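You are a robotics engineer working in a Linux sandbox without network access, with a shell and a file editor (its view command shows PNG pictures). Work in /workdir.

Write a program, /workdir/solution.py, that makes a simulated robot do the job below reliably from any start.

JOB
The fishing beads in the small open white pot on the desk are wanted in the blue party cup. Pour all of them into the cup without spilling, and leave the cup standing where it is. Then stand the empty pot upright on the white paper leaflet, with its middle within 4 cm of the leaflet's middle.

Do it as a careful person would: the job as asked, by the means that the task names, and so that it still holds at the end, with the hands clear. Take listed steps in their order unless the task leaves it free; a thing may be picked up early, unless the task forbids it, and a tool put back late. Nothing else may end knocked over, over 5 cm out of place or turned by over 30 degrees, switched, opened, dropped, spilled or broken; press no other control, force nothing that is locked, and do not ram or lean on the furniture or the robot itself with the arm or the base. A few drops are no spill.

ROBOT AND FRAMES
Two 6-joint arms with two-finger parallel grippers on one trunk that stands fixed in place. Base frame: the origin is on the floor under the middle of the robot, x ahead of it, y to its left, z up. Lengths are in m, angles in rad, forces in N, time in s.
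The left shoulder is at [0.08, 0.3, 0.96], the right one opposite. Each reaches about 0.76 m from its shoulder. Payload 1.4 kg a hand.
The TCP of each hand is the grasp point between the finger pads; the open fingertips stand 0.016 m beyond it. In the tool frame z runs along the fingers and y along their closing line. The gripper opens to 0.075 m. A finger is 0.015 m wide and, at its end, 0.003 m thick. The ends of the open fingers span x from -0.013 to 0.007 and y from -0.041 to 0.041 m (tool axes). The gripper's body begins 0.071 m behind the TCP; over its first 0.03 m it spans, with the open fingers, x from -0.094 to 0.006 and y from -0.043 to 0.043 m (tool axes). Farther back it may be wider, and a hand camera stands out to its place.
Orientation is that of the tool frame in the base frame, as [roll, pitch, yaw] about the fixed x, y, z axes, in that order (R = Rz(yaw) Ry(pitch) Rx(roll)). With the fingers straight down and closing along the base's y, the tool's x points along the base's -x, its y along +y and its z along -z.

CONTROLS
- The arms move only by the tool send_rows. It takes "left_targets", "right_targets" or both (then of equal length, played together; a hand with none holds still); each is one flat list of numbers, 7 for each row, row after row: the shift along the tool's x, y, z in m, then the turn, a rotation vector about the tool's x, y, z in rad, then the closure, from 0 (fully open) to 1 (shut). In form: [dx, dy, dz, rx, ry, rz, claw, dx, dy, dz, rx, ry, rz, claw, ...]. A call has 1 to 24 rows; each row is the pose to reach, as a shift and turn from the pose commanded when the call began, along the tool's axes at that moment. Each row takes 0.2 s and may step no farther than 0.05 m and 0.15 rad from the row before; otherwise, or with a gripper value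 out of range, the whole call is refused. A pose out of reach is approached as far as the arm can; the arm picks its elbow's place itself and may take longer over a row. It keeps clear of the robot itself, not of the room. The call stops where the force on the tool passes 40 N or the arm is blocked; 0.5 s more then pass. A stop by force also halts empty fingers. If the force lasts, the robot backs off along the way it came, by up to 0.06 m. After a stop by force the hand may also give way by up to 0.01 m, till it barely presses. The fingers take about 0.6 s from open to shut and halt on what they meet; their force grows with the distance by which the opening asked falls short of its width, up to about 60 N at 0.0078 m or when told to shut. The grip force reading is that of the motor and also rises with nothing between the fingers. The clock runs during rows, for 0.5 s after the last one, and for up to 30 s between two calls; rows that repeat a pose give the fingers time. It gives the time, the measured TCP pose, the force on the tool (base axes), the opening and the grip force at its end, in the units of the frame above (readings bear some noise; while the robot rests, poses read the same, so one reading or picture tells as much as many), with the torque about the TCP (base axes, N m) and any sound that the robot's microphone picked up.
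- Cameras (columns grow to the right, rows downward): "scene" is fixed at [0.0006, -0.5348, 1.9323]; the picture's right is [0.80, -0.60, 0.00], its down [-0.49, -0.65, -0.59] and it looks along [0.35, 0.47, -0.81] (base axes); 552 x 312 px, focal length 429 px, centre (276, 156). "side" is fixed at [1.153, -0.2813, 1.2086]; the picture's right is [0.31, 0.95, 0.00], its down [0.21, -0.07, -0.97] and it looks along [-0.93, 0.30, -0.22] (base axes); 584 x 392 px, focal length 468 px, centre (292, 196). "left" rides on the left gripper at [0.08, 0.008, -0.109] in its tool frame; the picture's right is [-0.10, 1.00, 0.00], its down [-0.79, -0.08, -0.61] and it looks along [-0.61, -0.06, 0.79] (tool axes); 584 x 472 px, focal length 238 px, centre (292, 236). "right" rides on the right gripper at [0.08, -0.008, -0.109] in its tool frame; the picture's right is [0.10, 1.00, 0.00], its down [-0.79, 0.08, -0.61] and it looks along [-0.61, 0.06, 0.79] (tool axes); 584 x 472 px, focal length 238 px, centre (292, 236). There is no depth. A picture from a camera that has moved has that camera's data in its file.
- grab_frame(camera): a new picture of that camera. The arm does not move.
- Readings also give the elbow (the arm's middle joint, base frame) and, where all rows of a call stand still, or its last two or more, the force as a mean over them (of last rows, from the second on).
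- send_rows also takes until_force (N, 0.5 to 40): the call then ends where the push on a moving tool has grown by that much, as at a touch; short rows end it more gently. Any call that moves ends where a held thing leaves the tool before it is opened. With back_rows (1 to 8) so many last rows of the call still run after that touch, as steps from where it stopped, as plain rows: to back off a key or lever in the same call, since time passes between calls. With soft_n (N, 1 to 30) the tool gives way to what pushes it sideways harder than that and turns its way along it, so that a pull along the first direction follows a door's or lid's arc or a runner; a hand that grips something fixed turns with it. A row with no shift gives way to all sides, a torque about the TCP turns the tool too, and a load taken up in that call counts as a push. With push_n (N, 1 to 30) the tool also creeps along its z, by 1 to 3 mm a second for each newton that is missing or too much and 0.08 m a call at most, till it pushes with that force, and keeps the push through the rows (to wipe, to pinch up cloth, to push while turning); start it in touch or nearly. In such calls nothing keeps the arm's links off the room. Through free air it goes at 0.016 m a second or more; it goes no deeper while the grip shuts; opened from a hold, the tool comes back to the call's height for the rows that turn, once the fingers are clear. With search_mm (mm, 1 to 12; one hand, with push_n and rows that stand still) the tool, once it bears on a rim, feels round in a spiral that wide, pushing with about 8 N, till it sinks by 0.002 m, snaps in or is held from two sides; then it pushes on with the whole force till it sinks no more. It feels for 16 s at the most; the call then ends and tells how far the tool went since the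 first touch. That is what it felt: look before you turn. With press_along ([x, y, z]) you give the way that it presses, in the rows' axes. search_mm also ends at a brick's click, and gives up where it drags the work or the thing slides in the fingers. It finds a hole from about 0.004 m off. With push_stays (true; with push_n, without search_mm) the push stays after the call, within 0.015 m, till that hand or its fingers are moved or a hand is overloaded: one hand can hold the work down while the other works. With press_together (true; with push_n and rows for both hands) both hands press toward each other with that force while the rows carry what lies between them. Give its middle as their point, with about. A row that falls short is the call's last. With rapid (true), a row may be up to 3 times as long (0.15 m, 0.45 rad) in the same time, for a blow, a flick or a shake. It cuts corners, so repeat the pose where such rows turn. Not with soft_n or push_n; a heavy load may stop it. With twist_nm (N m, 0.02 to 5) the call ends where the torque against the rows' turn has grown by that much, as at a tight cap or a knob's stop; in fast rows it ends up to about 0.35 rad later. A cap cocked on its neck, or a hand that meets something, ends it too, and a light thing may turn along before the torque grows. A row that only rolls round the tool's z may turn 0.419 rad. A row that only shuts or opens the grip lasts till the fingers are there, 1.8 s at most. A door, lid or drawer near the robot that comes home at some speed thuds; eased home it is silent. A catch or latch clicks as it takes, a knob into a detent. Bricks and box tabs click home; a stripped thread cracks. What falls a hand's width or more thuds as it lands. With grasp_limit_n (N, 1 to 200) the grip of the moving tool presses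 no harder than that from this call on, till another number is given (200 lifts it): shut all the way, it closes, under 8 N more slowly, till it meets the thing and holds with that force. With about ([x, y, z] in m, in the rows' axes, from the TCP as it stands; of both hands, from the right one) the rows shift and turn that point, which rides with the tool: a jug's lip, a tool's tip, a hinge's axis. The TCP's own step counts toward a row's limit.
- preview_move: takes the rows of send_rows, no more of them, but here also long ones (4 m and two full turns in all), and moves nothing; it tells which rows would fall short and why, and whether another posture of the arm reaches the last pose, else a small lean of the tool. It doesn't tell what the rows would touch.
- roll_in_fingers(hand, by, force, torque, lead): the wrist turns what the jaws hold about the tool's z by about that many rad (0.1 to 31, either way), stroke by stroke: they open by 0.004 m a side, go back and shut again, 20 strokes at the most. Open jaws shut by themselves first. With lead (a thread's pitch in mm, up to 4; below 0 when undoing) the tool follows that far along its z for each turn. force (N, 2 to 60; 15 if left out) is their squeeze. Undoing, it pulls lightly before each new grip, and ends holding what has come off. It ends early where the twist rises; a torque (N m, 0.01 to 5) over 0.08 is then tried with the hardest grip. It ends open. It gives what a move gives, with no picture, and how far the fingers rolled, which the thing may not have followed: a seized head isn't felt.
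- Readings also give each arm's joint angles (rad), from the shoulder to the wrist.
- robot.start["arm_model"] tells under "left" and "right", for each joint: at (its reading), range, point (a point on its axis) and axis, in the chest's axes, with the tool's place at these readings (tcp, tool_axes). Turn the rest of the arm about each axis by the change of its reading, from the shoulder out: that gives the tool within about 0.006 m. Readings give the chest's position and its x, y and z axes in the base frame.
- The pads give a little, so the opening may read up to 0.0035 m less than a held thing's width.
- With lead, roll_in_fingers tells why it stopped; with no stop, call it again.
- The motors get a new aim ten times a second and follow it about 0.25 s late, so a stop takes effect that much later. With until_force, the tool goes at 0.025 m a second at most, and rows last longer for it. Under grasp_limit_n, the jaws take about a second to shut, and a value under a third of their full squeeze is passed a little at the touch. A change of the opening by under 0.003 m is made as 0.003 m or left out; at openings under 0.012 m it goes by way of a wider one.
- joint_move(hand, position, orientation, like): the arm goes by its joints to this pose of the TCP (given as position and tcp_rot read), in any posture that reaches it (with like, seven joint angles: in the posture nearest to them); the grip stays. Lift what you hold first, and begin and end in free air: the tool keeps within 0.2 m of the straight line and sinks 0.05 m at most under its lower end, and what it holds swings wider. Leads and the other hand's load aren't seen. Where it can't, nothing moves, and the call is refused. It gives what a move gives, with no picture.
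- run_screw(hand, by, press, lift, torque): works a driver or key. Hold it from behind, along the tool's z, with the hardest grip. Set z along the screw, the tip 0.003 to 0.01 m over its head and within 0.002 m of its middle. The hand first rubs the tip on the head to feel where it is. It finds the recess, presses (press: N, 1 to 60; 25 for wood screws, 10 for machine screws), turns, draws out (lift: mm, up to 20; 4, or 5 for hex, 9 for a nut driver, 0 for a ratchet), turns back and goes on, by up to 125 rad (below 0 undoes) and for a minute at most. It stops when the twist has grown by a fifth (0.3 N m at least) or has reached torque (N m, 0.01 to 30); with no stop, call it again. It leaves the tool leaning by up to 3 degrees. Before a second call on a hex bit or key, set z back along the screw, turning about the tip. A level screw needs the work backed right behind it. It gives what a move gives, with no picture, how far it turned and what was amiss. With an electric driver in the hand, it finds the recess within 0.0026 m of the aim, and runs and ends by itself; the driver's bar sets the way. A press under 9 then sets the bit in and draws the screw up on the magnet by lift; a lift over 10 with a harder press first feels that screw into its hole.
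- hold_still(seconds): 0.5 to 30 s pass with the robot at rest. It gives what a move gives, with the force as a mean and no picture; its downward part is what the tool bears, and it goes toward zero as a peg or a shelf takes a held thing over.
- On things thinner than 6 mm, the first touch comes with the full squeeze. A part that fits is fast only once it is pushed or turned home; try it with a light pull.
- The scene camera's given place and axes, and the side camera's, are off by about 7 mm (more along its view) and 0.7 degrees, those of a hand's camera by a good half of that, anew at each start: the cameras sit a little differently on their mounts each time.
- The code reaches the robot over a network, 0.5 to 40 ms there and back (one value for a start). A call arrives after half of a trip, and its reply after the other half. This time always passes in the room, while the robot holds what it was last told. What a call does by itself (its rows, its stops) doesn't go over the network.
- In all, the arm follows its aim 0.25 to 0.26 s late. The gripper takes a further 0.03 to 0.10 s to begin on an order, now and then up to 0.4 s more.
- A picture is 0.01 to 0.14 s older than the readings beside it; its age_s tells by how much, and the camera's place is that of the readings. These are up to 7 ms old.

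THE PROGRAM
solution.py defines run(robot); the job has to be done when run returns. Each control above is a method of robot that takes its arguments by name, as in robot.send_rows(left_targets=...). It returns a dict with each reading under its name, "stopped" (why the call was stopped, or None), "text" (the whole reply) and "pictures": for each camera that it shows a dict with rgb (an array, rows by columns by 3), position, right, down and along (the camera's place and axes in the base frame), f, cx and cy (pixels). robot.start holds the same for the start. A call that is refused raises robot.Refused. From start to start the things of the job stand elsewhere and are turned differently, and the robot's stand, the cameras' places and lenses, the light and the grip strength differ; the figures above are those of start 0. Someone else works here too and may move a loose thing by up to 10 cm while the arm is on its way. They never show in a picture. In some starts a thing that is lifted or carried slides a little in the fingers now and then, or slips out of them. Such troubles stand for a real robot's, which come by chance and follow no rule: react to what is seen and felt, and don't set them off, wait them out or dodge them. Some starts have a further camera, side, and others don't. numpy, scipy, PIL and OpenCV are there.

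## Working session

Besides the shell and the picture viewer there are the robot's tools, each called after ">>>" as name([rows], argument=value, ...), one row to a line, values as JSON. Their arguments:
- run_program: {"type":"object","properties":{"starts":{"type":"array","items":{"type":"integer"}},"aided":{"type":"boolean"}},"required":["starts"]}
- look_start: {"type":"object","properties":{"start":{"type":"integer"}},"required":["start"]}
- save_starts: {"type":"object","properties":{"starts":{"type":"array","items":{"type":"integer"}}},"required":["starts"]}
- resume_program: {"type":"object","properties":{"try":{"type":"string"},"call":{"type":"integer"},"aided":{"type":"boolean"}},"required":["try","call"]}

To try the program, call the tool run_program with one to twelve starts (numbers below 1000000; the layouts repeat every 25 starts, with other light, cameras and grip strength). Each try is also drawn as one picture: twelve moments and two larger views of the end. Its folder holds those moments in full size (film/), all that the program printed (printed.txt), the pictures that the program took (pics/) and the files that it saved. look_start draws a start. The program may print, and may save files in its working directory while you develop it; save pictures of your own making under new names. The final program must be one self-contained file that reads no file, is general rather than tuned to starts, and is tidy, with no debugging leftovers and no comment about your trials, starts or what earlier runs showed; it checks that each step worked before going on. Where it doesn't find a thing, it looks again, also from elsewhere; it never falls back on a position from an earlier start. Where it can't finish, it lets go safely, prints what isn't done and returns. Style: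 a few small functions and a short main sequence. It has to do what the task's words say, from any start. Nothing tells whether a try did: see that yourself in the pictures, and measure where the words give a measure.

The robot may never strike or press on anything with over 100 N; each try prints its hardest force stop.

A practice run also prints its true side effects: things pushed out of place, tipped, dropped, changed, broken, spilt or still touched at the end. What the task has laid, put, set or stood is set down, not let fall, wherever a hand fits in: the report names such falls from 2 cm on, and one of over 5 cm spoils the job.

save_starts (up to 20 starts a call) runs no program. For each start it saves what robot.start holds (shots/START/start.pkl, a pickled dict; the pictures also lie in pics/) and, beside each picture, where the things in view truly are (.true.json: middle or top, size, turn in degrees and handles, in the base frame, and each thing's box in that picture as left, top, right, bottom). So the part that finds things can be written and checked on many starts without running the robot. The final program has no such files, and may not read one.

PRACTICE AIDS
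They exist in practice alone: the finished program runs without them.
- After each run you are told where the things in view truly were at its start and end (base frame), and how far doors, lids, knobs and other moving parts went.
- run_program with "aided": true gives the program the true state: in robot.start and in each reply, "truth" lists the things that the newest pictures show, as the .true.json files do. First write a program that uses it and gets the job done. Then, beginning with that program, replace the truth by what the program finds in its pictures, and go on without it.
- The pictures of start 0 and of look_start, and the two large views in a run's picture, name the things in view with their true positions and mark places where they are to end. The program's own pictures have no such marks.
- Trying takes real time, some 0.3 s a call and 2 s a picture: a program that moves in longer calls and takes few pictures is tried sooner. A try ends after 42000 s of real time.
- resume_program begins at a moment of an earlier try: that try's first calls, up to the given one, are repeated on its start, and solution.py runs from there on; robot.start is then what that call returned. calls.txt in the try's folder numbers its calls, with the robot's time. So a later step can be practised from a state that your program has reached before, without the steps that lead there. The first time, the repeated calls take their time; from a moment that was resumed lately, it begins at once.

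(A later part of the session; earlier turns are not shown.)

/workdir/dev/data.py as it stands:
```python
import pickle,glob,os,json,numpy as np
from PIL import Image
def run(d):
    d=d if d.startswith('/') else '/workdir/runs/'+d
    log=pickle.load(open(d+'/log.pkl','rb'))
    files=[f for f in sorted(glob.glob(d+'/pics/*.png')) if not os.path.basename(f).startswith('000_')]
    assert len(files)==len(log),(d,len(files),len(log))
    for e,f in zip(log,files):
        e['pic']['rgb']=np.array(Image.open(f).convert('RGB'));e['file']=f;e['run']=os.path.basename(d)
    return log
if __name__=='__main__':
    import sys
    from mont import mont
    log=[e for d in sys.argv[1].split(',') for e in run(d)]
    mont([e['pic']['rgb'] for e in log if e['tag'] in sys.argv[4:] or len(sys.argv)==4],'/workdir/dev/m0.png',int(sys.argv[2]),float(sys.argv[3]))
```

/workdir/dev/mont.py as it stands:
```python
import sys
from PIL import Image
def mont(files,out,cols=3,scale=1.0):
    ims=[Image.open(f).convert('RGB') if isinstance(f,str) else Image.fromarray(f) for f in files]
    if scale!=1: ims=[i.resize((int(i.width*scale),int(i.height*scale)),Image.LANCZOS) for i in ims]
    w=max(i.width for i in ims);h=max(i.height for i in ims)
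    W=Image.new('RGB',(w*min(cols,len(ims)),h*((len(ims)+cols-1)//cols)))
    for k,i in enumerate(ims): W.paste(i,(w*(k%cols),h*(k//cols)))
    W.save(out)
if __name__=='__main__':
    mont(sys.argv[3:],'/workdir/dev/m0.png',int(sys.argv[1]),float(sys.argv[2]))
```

View /workdir/dev/m0.png

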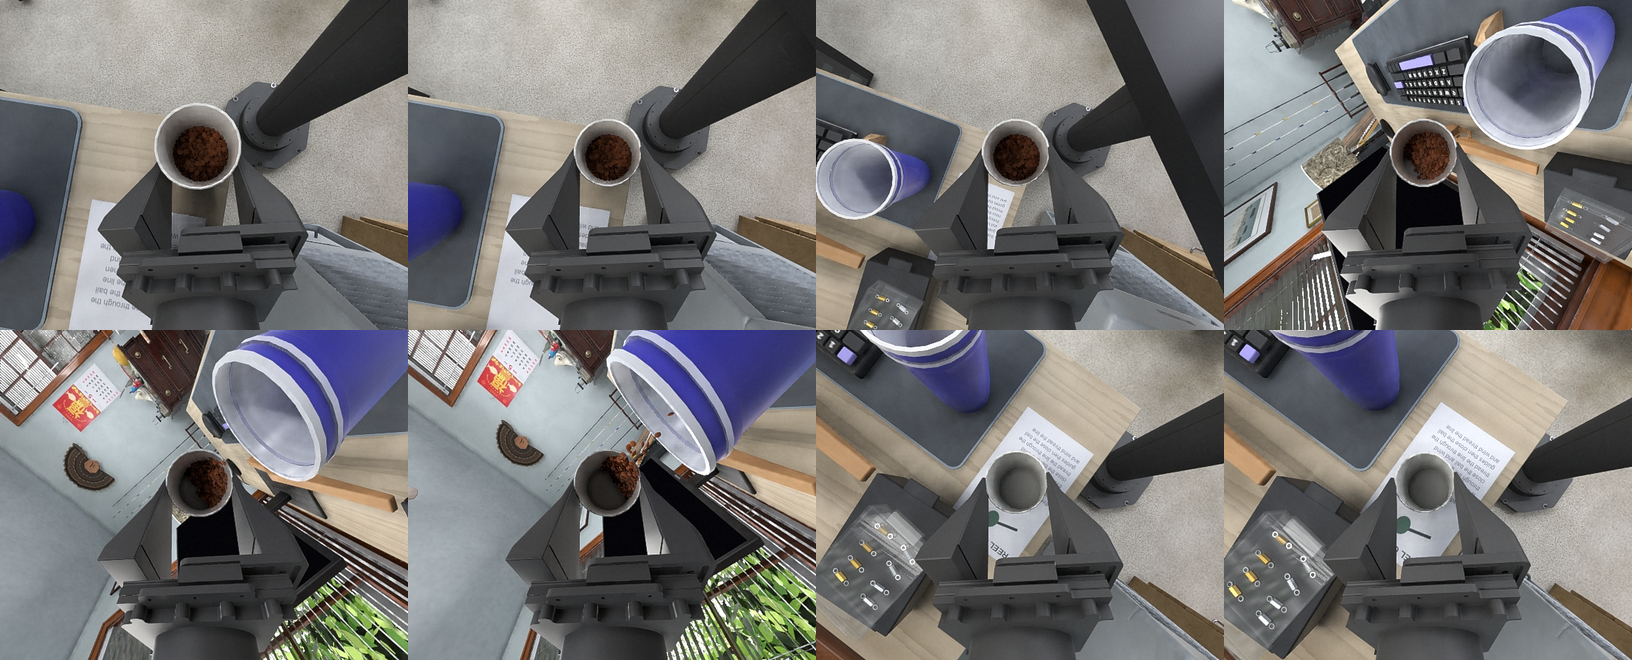

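```bash
cd /workdir/dev; cat > vis.py <<'E'
import cv2, numpy as np
from scipy.spatial.transform import Rotation as Rot
UP=np.array([0,0,1.])
POT_R,POT_H,CUP_R,CUP_H=.028,.06,.0465,.118
RNG=np.random.default_rng(0)
def rv(v): return Rot.from_rotvec(v).as_matrix()
def project(pic, points):
    local = (points - pic["position"]) @ np.c_[pic["right"], pic["down"], pic["along"]]
    return local[..., :2] / np.maximum(local[..., 2:], 0.01) * pic["f"] + [pic["cx"], pic["cy"]]
def ring(radius, height=0.0, angles=np.linspace(0, 2*np.pi, 49)):
    return np.stack(np.broadcast_arrays(radius*np.cos(angles), radius*np.sin(angles), height), -1)

def pot_outline(eye):
    half = np.maximum(0.0008, 0.006*np.linalg.norm(eye, axis=1, keepdims=True))
    return [(ring(0.0272+half), [25, 0]), (ring(0.0272-half), [-25, 0])]

def cup_outline(eye):
    wall = lambda z: CW[0] + CW[1]*z
    facing = np.arctan2(eye[:, 1:2], eye[:, :1])
    half = np.arccos(np.clip(wall(eye[:, 2:]) / np.hypot(eye[:, :1], eye[:, 1:2]), 0, 1))
    z = np.r_[np.linspace(-0.025, -0.116, 10), np.full(6, -0.116), np.linspace(-0.116, -0.025, 10)]
    side = np.r_[np.full(9, -1), np.linspace(-1, 1, 8), np.full(9, 1)]
    return [(ring(CW[2], -0.002), [15, 0]), (ring(CW[3]), [-15, 0]), (ring(wall(z), z, facing+half*side), [0, 8])]
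CW=[0.0435,0.125,0.0465,0.0425]

def leaflet_outline(eye):
    corners = np.array([[1, -1, 0], [1, 1, 0], [-1, 1, 0], [-1, -1, 0], [1, -1, 0]]) * [0.0575, 0.1, 0]
    return [(np.concatenate([np.linspace(a, b, 17)[:-1] for a, b in zip(corners, corners[1:])]+[corners[:1]]), [10, 15])]

def gradients(pic, blur):
    log = cv2.GaussianBlur(np.log(pic["rgb"].astype(np.float32) + 15), (0, 0), blur)
    light, blue = log.min(2), log[..., 2] - log[..., :2].mean(2)
    return np.dstack([g*blur for f in (light, blue) for g in np.gradient(f)])

def match(pic, edges, free, outline, poses):
    R = rv(poses[:, 3:]*[1,1,0]) @ rv(poses[:, 3:]*UP)
    eye = np.einsum("nij,ni->nj", R, pic["position"] - poses[:, :3])
    hits, seen = [], []
    for line, (light, blue) in outline(eye):
        uv = project(pic, line @ R.transpose(0, 2, 1) + poses[:, None, :3]).astype(np.float32)
        mid, run = (uv[:, 1:] + uv[:, :-1]) / 2, np.diff(uv, axis=1)
        length = np.linalg.norm(run, axis=2)
        g = cv2.remap(edges, mid, None, cv2.INTER_LINEAR)
        g = light*g[..., :2] + blue*g[..., 2:]
        ok = cv2.remap(free, mid, None, cv2.INTER_NEAREST)*(length>0.01)
        hits.append(ok*np.tanh((g[..., 1]*run[..., 1] - g[..., 0]*run[..., 0]) / (length+1e-6)))
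        seen.append(ok)
    return np.hstack(hits).mean(1), np.hstack(seen).mean(1)

def fit(pic, free, outline, guess, spread, draws=6000, blurs=(4,2,1), size=150, seeds=None):
    guess, spread = np.array(guess, float), np.array(spread, float)
    score = lambda x: match(pic, edges, free, outline, guess + spread*x)[0] - 0.01*(x**2).sum(1)
    x = RNG.normal(size=(draws, 6))
    for blur in blurs:
        edges = gradients(pic, blur)
        s = score(x)
        best = np.argsort(-s)[:size]
        x, s = x[best], s[best]
        for _ in range(20):
            a, b = RNG.integers(size, size=(2, size))
            lead = np.argsort(-s)[RNG.integers(size//8, size=size)]
            trial = x + RNG.uniform(0.2, 0.9, (size, 1))*(x[lead] - x + x[a] - x[b]) + RNG.normal(size=x.shape)*blur*.01
            t = score(trial)
            x[t > s], s[t > s] = trial[t > s], t[t > s]
    pose = guess + spread*x[s.argmax()]
    hit, seen = match(pic, edges, free, outline, pose[None])
    return pose, hit[0]/max(seen[0], 1e-6), seen[0]

TH=np.radians(50)
AXIS=np.array([np.cos(TH),0,-np.sin(TH)])
def free_view(pic, pose, opening, rim=None):
    p,R=pose
    w=opening/2
    pts=[[x,s*y,z] for s in(-1,1) for x,y,z in ((.008,w+.004,.017),(.01,w+.031,-.058),(.012,w+.028,-.075),(.0,.06,-.14),(-.094,.06,-.1))]
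    pts=np.array(pts)
    free=np.ones(pic['rgb'].shape[:2],np.uint8)
    parts=[pts] if rim is None else [pts, rim+ring(POT_R+.002)@rv([0,np.pi-(np.pi/2-TH),0]).T]
    for part in parts:
        cv2.fillConvexPoly(free,cv2.convexHull(project(pic,p+part@R.T).round().astype(np.int32)),0)
    return cv2.erode(free,np.ones((9,9),np.uint8))

def overlay(pic,outline,pose,im=None,col=(255,0,0),s=1):
    im=pic['rgb'].copy() if im is None else im
    R=rv(pose[3:]*[1,1,0])@rv(pose[3:]*UP)
    eye=(R.T@(pic['position']-pose[:3]))[None]
    for line,_ in outline(eye):
        for u in project(pic,line.reshape(-1,3)@R.T+pose[:3]):
            if np.abs(u).max()<3000: cv2.circle(im,tuple(int(v) for v in np.round((u+.5)*s-.5)),1,col,-1)
    return im
E
cat > e4.py <<'E'
import data,glob,time,sys
from vis import *
from mont import mont
np.set_printoptions(precision=1,suppress=True,linewidth=150)
ims=[]
for d in sorted(glob.glob('/workdir/runs/00[67]*')):
    o=d[-11:]
    for e in data.run(d):
        if e['tag'] not in ('lookB','lift','tau45','tau62','tau74','tau86'):continue
        pic=e['pic'];held=e['tag']!='lookB'
        free=free_view(pic,e['pose'],e['opening'],.028*AXIS if held else None)
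        c=np.array(e['truth']['blue party cup']['centre'])+[0,0,.059]
        t=time.time()
        pose,q,seen=fit(pic,free,cup_outline,np.r_[c+RNG.normal(size=3)*.01,0,0,0],[.02,.02,.02,.06,.06,0])
        o+=f" | {((pose[:3]-c)*1000).round().astype(int)}{np.degrees(pose[3:5]).round().astype(int)} {q:.2f}/{seen:.2f}"
        if d[-7:] in ('start14','_start9','start15'):
            im=overlay(pic,cup_outline,pose);im[free==0]//=2;ims.append(im[:380])
    print(o)
print(time.time()-t)
mont([i for k,i in enumerate(ims) if k%6!=1],'m0.png',5,.6)
E
python3 e4.py
```

```text
006_start14 | [-10   4  30][ 0 -3] 0.82/1.00 | [-15 -17  39][-1 -3] 0.82/0.60 | [  9 -15  13][-3 -3] 0.34/1.00 | [  4 -17  12][ 2 -1] 0.30/0.81 | [ -3 -19  34][-1 -4] 0.67/0.58 | [  8 -11   3][3 0] 0.24/0.55
006_start22 | [-15  17  -8][0 3] 0.73/1.00 | [-25  11   0][3 3] 0.77/0.72 | [-5 -7 13][-1  3] 0.69/1.00 | [  0 -12   7][-1  0] 0.67/0.68 | [  1 -11   4][0 0] 0.55/0.79 | [-1 -7  1][-2  1] 0.56/0.77
/006_start3 | [-13  11   9][3 2] 0.49/1.00 | [-13   3  19][1 2] 0.84/0.76 | [-5  8 17][0 1] 0.67/0.94 | [-5  8 10][1 1] 0.59/0.79 | [-3 10  5][2 0] 0.57/0.60 | [-2 10  0][ 2 -1] 0.45/0.68
/007_start1 | [-23   1  19][-1 -3] 0.82/1.00 | [-21 -13  24][-1 -2] 0.88/0.68 | [-4 -2 14][-1 -5] 0.71/1.00 | [-3 -3  7][-4 -4] 0.45/0.92 | [-3 -2 11][ 2 -4] 0.58/0.78 | [ 0  1 11][ 1 -3] 0.74/0.69
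007_start10 | [-5 10 27][0 1] 0.72/1.00 | [-10   2  25][-2  1] 0.73/0.57 | [-6 -3 25][0 0] 0.63/0.94 | [-8  1 21][0 1] 0.67/0.73 | [-9  5 14][-1  0] 0.54/0.58 | [-8  7 13][-1 -1] 0.42/0.60
007_start11 | [-6  8 30][-2 -3] 0.84/1.00 | [-14  -3  34][-2 -3] 0.85/0.97 | [ 1 -8 37][-2 -4] 0.74/0.94 | [ -3 -12  33][-2 -3] 0.71/1.00 | [-5 -8 28][-2 -3] 0.75/1.00 | [-10  -2  24][-2 -4] 0.70/0.71
007_start15 | [-16   0  12][0 2] 0.79/1.00 | [-19  -7  12][0 1] 0.85/0.64 | [-5 -2  8][1 1] 0.66/1.00 | [-1 -5  3][3 1] 0.53/0.97 | [-2 -1  1][2 2] 0.68/0.56 | [-1 -1 -5][1 3] 0.39/0.67
007_start21 | [-7  4 30][-1 -3] 0.69/1.00 | [-10 -10  33][-1 -2] 0.73/0.60 | [-1 -5 28][-1  0] 0.62/0.94 | [-1 -3 23][ 0 -2] 0.60/0.88 | [-2  0 16][-4 -3] 0.48/0.76 | [-3  2 17][-1 -5] 0.50/0.65
/007_start5 | [-9 14  5][-1  1] 0.74/1.00 | [-12   4  10][0 1] 0.82/0.93 | [ 0 -4 17][-2  1] 0.65/1.00 | [ 3 -6 14][-2  1] 0.51/0.96 | [ 2 -5 12][-2 -1] 0.55/0.85 | [ 2 -5 12][-2 -1] 0.62/0.81
/007_start6 | [-11   0  27][-2 -2] 0.82/1.00 | [-14 -10  26][-1 -2] 0.89/0.90 | [ 0 -3 24][-3 -2] 0.69/0.90 | [ 1 -4 20][ 2 -2] 0.58/0.98 | [-1 -4 18][ 1 -3] 0.57/0.72 | [5 2 1][3 1] 0.25/0.64
/007_start9 | [-12   3  11][1 0] 0.74/1.00 | [-10 -12  15][ 1 -1] 0.82/0.46 | [ 1 -5 19][1 1] 0.64/1.00 | [ 1 -8 14][ 1 -2] 0.54/0.90 | [ 1 -6 11][ 1 -2] 0.64/0.83 | [ 0 -7  8][-1  0] 0.47/0.72
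0.2859153747558594
```

View /workdir/dev/m0.png

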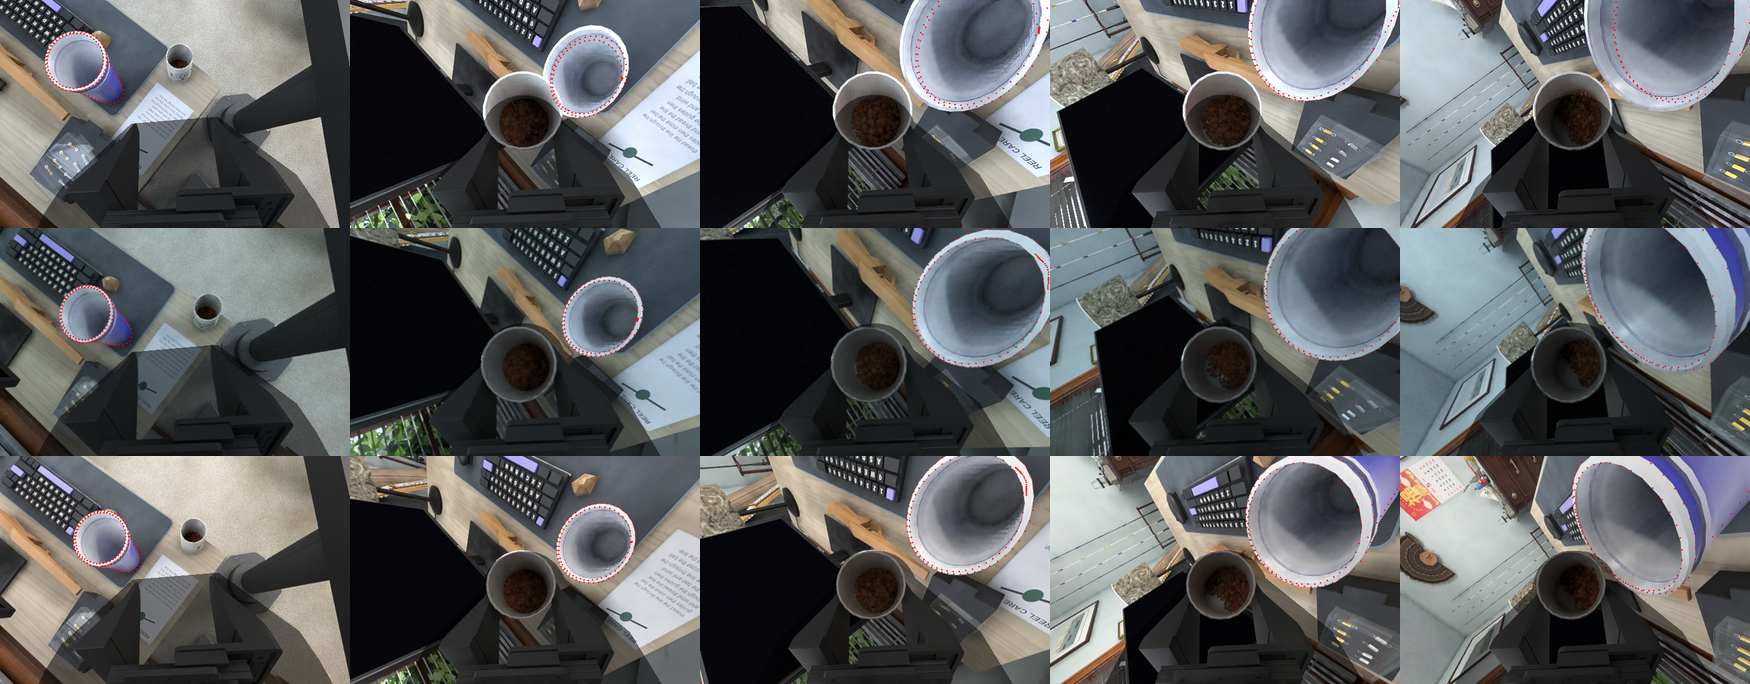

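```bash
cd /workdir; ls; ls dev; cat dev/head.py
```

```text
dev
pics
runs
shots
solution.py
start0
data.py
e1.py
e2.py
e3.py
e4.py
f45.txt
f50.txt
feas.py
feas2.py
feas3.py
feas4.py
head.py
kin.py
m0.png
m1.png
mont.py
showlog.py
t1.py
tab.py
vis.py
x2.py
x3.py
import numpy as np, pickle
from scipy.optimize import least_squares
from scipy.spatial.transform import Rotation as Rot
D=np.pi/180
UP=np.array([0,0,1.])
POT_R,POT_H,CUP_R,CUP_H=.028,.06,.046,.118
TH=50*D
AXIS=np.array([np.cos(TH),0,-np.sin(TH)])
AHEAD=np.array([np.sin(TH),0,np.cos(TH)])
np.set_printoptions(precision=3,suppress=True,linewidth=150)
def rv(v): return Rot.from_rotvec(v).as_matrix()
def unit(v): return v/np.linalg.norm(v,axis=-1,keepdims=True)
LOG=[]
class Arm:
    def __init__(s,robot,side):
        s.robot=robot;s.side=side;s.last=robot.start;s.claw=0.
        m=robot.start['arm_model'][side]
        s.used=np.linalg.norm(m['axis'],axis=1)>.5
        s.q0,s.range,s.axes=(np.array(m[k])[s.used] for k in ('at','range','axis'))
        s.points=np.array(m['point'])[s.used]+robot.start['chest position']
        s.tcp0=np.array(m['tcp'])+robot.start['chest position'];s.R0=Rot.from_matrix(np.transpose(m['tool_axes'])).as_matrix()
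        s.aim=s.pose()
    def pose(s):
        return np.array(s.last[s.side+'_position']),Rot.from_euler('xyz',s.last[s.side+'_tcp_rot']).as_matrix()
    def joints(s): return np.array(s.last[s.side+'_joint angles'])[s.used]
    def fk(s,q):
        p,R=s.tcp0,s.R0
        for point,turn in zip(s.points[::-1],rv(s.axes*(q-s.q0)[:,None])[::-1]):
            p,R=point+turn@(p-point),turn@R
        return p,R
    def solve(s,miss,q):
        lo,hi=s.range.T+[[.07],[-.07]]
        lo[2]=.3
        def cost(x):
            near=np.maximum(0,.35-np.minimum(x-lo,hi-x))
            return np.r_[miss(*s.fk(x)),.01*near,.002*(x-q),.0015*(x[4]-1.3)]
        return least_squares(cost,np.clip(q,lo+1e-3,hi-1e-3),bounds=(lo,hi),xtol=1e-4).x
    def follow(s,poses,**kw):
        p0,R0=s.aim
        rows=[float(v) for p,R in poses for v in (*(R0.T@(p-p0)),*Rot.from_matrix(R0.T@R).as_rotvec(),s.claw)]
        s.last=s.robot.send_rows(**{s.side+'_targets':rows},**kw)
        s.aim=poses[-1]
        p1,R1=s.pose();p,R=poses[-1]
        LOG.append(' '.join(map(str,(s.side,len(poses),'err',((p1-p)*1000).round(1),(Rot.from_matrix(R1@R.T).as_rotvec()/D).round(1),s.last['stopped'],np.round(s.joints(),2),s.last[s.side+'_contact_force'],s.last[s.side+'_opening'],s.last[s.side+'_gripper_force'],[l for l in s.last['text'].split('\n') if not l.startswith(('left','right','chest','clock'))]))))
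        if s.last['stopped']: s.aim=s.pose()
    def go(s,poses,step=.03,turn=.1,**kw):
        rows=[];p0,R0=s.aim
        for p,R in poses:
            w=Rot.from_matrix(R0.T@R).as_rotvec()
            n=int(max(1,np.ceil(max(np.linalg.norm(p-p0)/step,np.linalg.norm(w)/turn))))
            rows+=[(p0+(p-p0)*k/n,R0@rv(w*k/n)) for k in range(1,n+1)]
            p0,R0=p,R
        for k in range(0,len(rows),24): s.follow(rows[k:k+24],**kw)
SIDEWAYS=np.array([.3,1.,1.2,.9,.9,1.6])
def upright(arm,at,q=SIDEWAYS):
    return arm.solve(lambda p,R:np.r_[p-at,.3*(R@AXIS-UP)],q)
def pouring(arm,cup,tilt,q,gap,rim=.028*AXIS,axis=AXIS):
    t=tilt/D
    height=gap+POT_R*np.sin(tilt)+np.interp(t,[0,45,60,75,90],[.06,.04,.02,.009,0])
    back=np.interp(t,[0,40,100,130],[.0,.013,.013,.004])+POT_R*np.cos(tilt)
    pull=np.interp(t,[0,45,65],[.03,.06,1])
    def miss(p,R):
        a=R@axis
        out=unit(a*[1,1,0]+1e-3*R@AHEAD)
        e=p+R@rim+back*out-cup-height*UP
        down=-R[2]
        delta=np.arctan2(-down[1],down@AHEAD)
        return np.r_[e*[pull,pull,1],.3*(np.arctan2(np.hypot(*a[:2]),a[2])-tilt),.006*np.sin(tilt)*(delta+55*D)]
    return arm.solve(miss,q)
```

```bash
cd /workdir; cat dev/x3.py; echo ------; cat dev/vis.py; echo ------; cat dev/data.py; echo -----; cat dev/e4.py
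```

```text
def run(robot):
    T={t['name']:t for t in robot.start['truth']}
    L=Arm(robot,'left')
    log=[]
    def snap(tag,*cams):
        for c in cams or ['left']:
            r=robot.grab_frame(camera=c)
            T.update({t['name']:t for t in r['truth']})
            log.append(dict(tag=tag,cam=c,pic={k:v for k,v in r['pictures'][c].items() if k!='rgb'},truth=dict(T),pose=L.pose(),aim=L.aim,opening=L.last['left_opening'],q=L.joints()))
        LOG.append('   '+tag+' '+str([(T[n]['centre'],T[n].get('tilt')) for n in ('bead pot','blue party cup','reel leaflet')])+str(L.pose()[0]))
    at=lambda n:np.array(T[n]['centre'])
    def up(at,**kw): 
        q=upright(L,at);L.go([L.fk(q)],**kw);return q
    try:
        up(np.array([.47,.2,.97]));snap('lookA')
        up(np.array([.48,.09,.97]));snap('lookB')
        for h in (.15,.075,.035,-.002):
            up(at('bead pot')+[0,0,h]);snap(f'h{h}')
        L.claw=1;L.go([L.aim],grasp_limit_n=20);snap('grip')
        p,R=L.pose();off=R.T@(at('bead pot')-p);rim=off+.03*AXIS
        pot=at('bead pot')
        up(pot+[0,0,.04],step=.015);snap('lift0')
        q=up(pot+[0,0,.18],step=.02);snap('lift')
        bias=lambda:at('bead pot')-L.aim[0]-L.aim[1]@off
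        t0=20
        for t,gap in ((45,.07),(62,.045),(74,.03),(86,.025),(98,.025),(110,.025),(125,.03)):
            poses=[];cup=at('blue party cup')+[0,0,.059]-bias()
            for k in np.linspace(t0,t,5)[1:]:
                q=pouring(L,cup,k*D,q,gap,rim);poses.append(L.fk(q))
            L.go(poses,step=.015,turn=.05 if t<80 else .02);t0=t
            snap(f'tau{t}')
        poses=[]
        for t in range(115,50,-10):
            q=pouring(L,cup,t*D,q,.06,rim);poses.append(L.fk(q))
        L.go(poses);snap('back')
        poses=[]
        for t in range(45,10,-10):
            q=pouring(L,cup,t*D,q,.07,rim);poses.append(L.fk(q))
        L.go(poses)
        leaf=at('reel leaflet')
        up(leaf+[-.04,.17,.21]);snap('over')
        up(leaf+[0,0,.12]-bias());snap('mid')
        up(leaf+[0,0,.06]-bias());snap('low')
        for k in range(12):
            L.go([(L.aim[0]-[0,0,.005],L.aim[1])]*2)
            if L.pose()[0][2]-L.aim[0][2]>.014:break
        snap('down')
        L.claw=0;L.go([L.aim]);snap('open')
        up(L.aim[0]+[0,0,.08]);snap('end0')
        up(leaf+[0,.13,.2]);snap('end','left','scene')
    finally:
        pickle.dump(log,open('log.pkl','wb'));open('log.txt','w').write('\n'.join(LOG))
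------
import cv2, numpy as np
from scipy.spatial.transform import Rotation as Rot
UP=np.array([0,0,1.])
POT_R,POT_H,CUP_R,CUP_H=.028,.06,.0465,.118
RNG=np.random.default_rng(0)
def rv(v): return Rot.from_rotvec(v).as_matrix()
def project(pic, points):
    local = (points - pic["position"]) @ np.c_[pic["right"], pic["down"], pic["along"]]
    return local[..., :2] / np.maximum(local[..., 2:], 0.01) * pic["f"] + [pic["cx"], pic["cy"]]
def ring(radius, height=0.0, angles=np.linspace(0, 2*np.pi, 49)):
    return np.stack(np.broadcast_arrays(radius*np.cos(angles), radius*np.sin(angles), height), -1)

def pot_outline(eye):
    half = np.maximum(0.0008, 0.006*np.linalg.norm(eye, axis=1, keepdims=True))
    return [(ring(0.0272+half), [25, 0]), (ring(0.0272-half), [-25, 0])]

def cup_outline(eye):
    wall = lambda z: CW[0] + CW[1]*z
    facing = np.arctan2(eye[:, 1:2], eye[:, :1])
    half = np.arccos(np.clip(wall(eye[:, 2:]) / np.hypot(eye[:, :1], eye[:, 1:2]), 0, 1))
    z = np.r_[np.linspace(-0.025, -0.116, 10), np.full(6, -0.116), np.linspace(-0.116, -0.025, 10)]
    side = np.r_[np.full(9, -1), np.linspace(-1, 1, 8), np.full(9, 1)]
    return [(ring(CW[2], -0.002), [15, 0]), (ring(CW[3]), [-15, 0]), (ring(wall(z), z, facing+half*side), [0, 8])]
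CW=[0.0435,0.125,0.0465,0.0425]

def leaflet_outline(eye):
    corners = np.array([[1, -1, 0], [1, 1, 0], [-1, 1, 0], [-1, -1, 0], [1, -1, 0]]) * [0.0575, 0.1, 0]
    return [(np.concatenate([np.linspace(a, b, 17)[:-1] for a, b in zip(corners, corners[1:])]+[corners[:1]]), [10, 15])]

def gradients(pic, blur):
    log = cv2.GaussianBlur(np.log(pic["rgb"].astype(np.float32) + 15), (0, 0), blur)
    light, blue = log.min(2), log[..., 2] - log[..., :2].mean(2)
    return np.dstack([g*blur for f in (light, blue) for g in np.gradient(f)])

def match(pic, edges, free, outline, poses):
    R = rv(poses[:, 3:]*[1,1,0]) @ rv(poses[:, 3:]*UP)
    eye = np.einsum("nij,ni->nj", R, pic["position"] - poses[:, :3])
    hits, seen = [], []
    for line, (light, blue) in outline(eye):
        uv = project(pic, line @ R.transpose(0, 2, 1) + poses[:, None, :3]).astype(np.float32)
        mid, run = (uv[:, 1:] + uv[:, :-1]) / 2, np.diff(uv, axis=1)
        length = np.linalg.norm(run, axis=2)
        g = cv2.remap(edges, mid, None, cv2.INTER_LINEAR)
        g = light*g[..., :2] + blue*g[..., 2:]
        ok = cv2.remap(free, mid, None, cv2.INTER_NEAREST)*(length>0.01)
        hits.append(ok*np.tanh((g[..., 1]*run[..., 1] - g[..., 0]*run[..., 0]) / (length+1e-6)))
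        seen.append(ok)
    return np.hstack(hits).mean(1), np.hstack(seen).mean(1)

def fit(pic, free, outline, guess, spread, draws=6000, blurs=(4,2,1), size=150, seeds=None):
    guess, spread = np.array(guess, float), np.array(spread, float)
    score = lambda x: match(pic, edges, free, outline, guess + spread*x)[0] - 0.01*(x**2).sum(1)
    x = RNG.normal(size=(draws, 6))
    for blur in blurs:
        edges = gradients(pic, blur)
        s = score(x)
        best = np.argsort(-s)[:size]
        x, s = x[best], s[best]
        for _ in range(20):
            a, b = RNG.integers(size, size=(2, size))
            lead = np.argsort(-s)[RNG.integers(size//8, size=size)]
            trial = x + RNG.uniform(0.2, 0.9, (size, 1))*(x[lead] - x + x[a] - x[b]) + RNG.normal(size=x.shape)*blur*.01
            t = score(trial)
            x[t > s], s[t > s] = trial[t > s], t[t > s]
    pose = guess + spread*x[s.argmax()]
    hit, seen = match(pic, edges, free, outline, pose[None])
    return pose, hit[0]/max(seen[0], 1e-6), seen[0]

TH=np.radians(50)
AXIS=np.array([np.cos(TH),0,-np.sin(TH)])
def free_view(pic, pose, opening, rim=None):
    p,R=pose
    w=opening/2
    pts=[[x,s*y,z] for s in(-1,1) for x,y,z in ((.008,w+.004,.017),(.01,w+.031,-.058),(.012,w+.028,-.075),(.0,.06,-.14),(-.094,.06,-.1))]
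    pts=np.array(pts)
    free=np.ones(pic['rgb'].shape[:2],np.uint8)
    parts=[pts] if rim is None else [pts, rim+ring(POT_R+.002)@rv([0,np.pi-(np.pi/2-TH),0]).T]
    for part in parts:
        cv2.fillConvexPoly(free,cv2.convexHull(project(pic,p+part@R.T).round().astype(np.int32)),0)
    return cv2.erode(free,np.ones((9,9),np.uint8))

def overlay(pic,outline,pose,im=None,col=(255,0,0),s=1):
    im=pic['rgb'].copy() if im is None else im
    R=rv(pose[3:]*[1,1,0])@rv(pose[3:]*UP)
    eye=(R.T@(pic['position']-pose[:3]))[None]
    for line,_ in outline(eye):
        for u in project(pic,line.reshape(-1,3)@R.T+pose[:3]):
            if np.abs(u).max()<3000: cv2.circle(im,tuple(int(v) for v in np.round((u+.5)*s-.5)),1,col,-1)
    return im
------
import pickle,glob,os,json,numpy as np
from PIL import Image
def run(d):
    d=d if d.startswith('/') else '/workdir/runs/'+d
    log=pickle.load(open(d+'/log.pkl','rb'))
    files=[f for f in sorted(glob.glob(d+'/pics/*.png')) if not os.path.basename(f).startswith('000_')]
    assert len(files)==len(log),(d,len(files),len(log))
    for e,f in zip(log,files):
        e['pic']['rgb']=np.array(Image.open(f).convert('RGB'));e['file']=f;e['run']=os.path.basename(d)
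    return log
if __name__=='__main__':
    import sys
    from mont import mont
    log=[e for d in sys.argv[1].split(',') for e in run(d)]
    mont([e['pic']['rgb'] for e in log if e['tag'] in sys.argv[4:] or len(sys.argv)==4],'/workdir/dev/m0.png',int(sys.argv[2]),float(sys.argv[3]))
-----
import data,glob,time,sys
from vis import *
from mont import mont
np.set_printoptions(precision=1,suppress=True,linewidth=150)
ims=[]
for d in sorted(glob.glob('/workdir/runs/00[67]*')):
    o=d[-11:]
    for e in data.run(d):
        if e['tag'] not in ('lookB','lift','tau45','tau62','tau74','tau86'):continue
        pic=e['pic'];held=e['tag']!='lookB'
        free=free_view(pic,e['pose'],e['opening'],.028*AXIS if held else None)
        c=np.array(e['truth']['blue party cup']['centre'])+[0,0,.059]
        t=time.time()
        pose,q,seen=fit(pic,free,cup_outline,np.r_[c+RNG.normal(size=3)*.01,0,0,0],[.02,.02,.02,.06,.06,0])
        o+=f" | {((pose[:3]-c)*1000).round().astype(int)}{np.degrees(pose[3:5]).round().astype(int)} {q:.2f}/{seen:.2f}"
        if d[-7:] in ('start14','_start9','start15'):
            im=overlay(pic,cup_outline,pose);im[free==0]//=2;ims.append(im[:380])
    print(o)
print(time.time()-t)
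mont([i for k,i in enumerate(ims) if k%6!=1],'m0.png',5,.6)
```

```bash
cd /workdir/dev; python3 data.py 007_start9,006_start14 4 0.75 lookB lift tau45 tau62 tau74 tau86 tau98 tau125; cat mont.py
```

```text
import sys
from PIL import Image
def mont(files,out,cols=3,scale=1.0):
    ims=[Image.open(f).convert('RGB') if isinstance(f,str) else Image.fromarray(f) for f in files]
    if scale!=1: ims=[i.resize((int(i.width*scale),int(i.height*scale)),Image.LANCZOS) for i in ims]
    w=max(i.width for i in ims);h=max(i.height for i in ims)
    W=Image.new('RGB',(w*min(cols,len(ims)),h*((len(ims)+cols-1)//cols)))
    for k,i in enumerate(ims): W.paste(i,(w*(k%cols),h*(k//cols)))
    W.save(out)
if __name__=='__main__':
    mont(sys.argv[3:],'/workdir/dev/m0.png',int(sys.argv[1]),float(sys.argv[2]))
```

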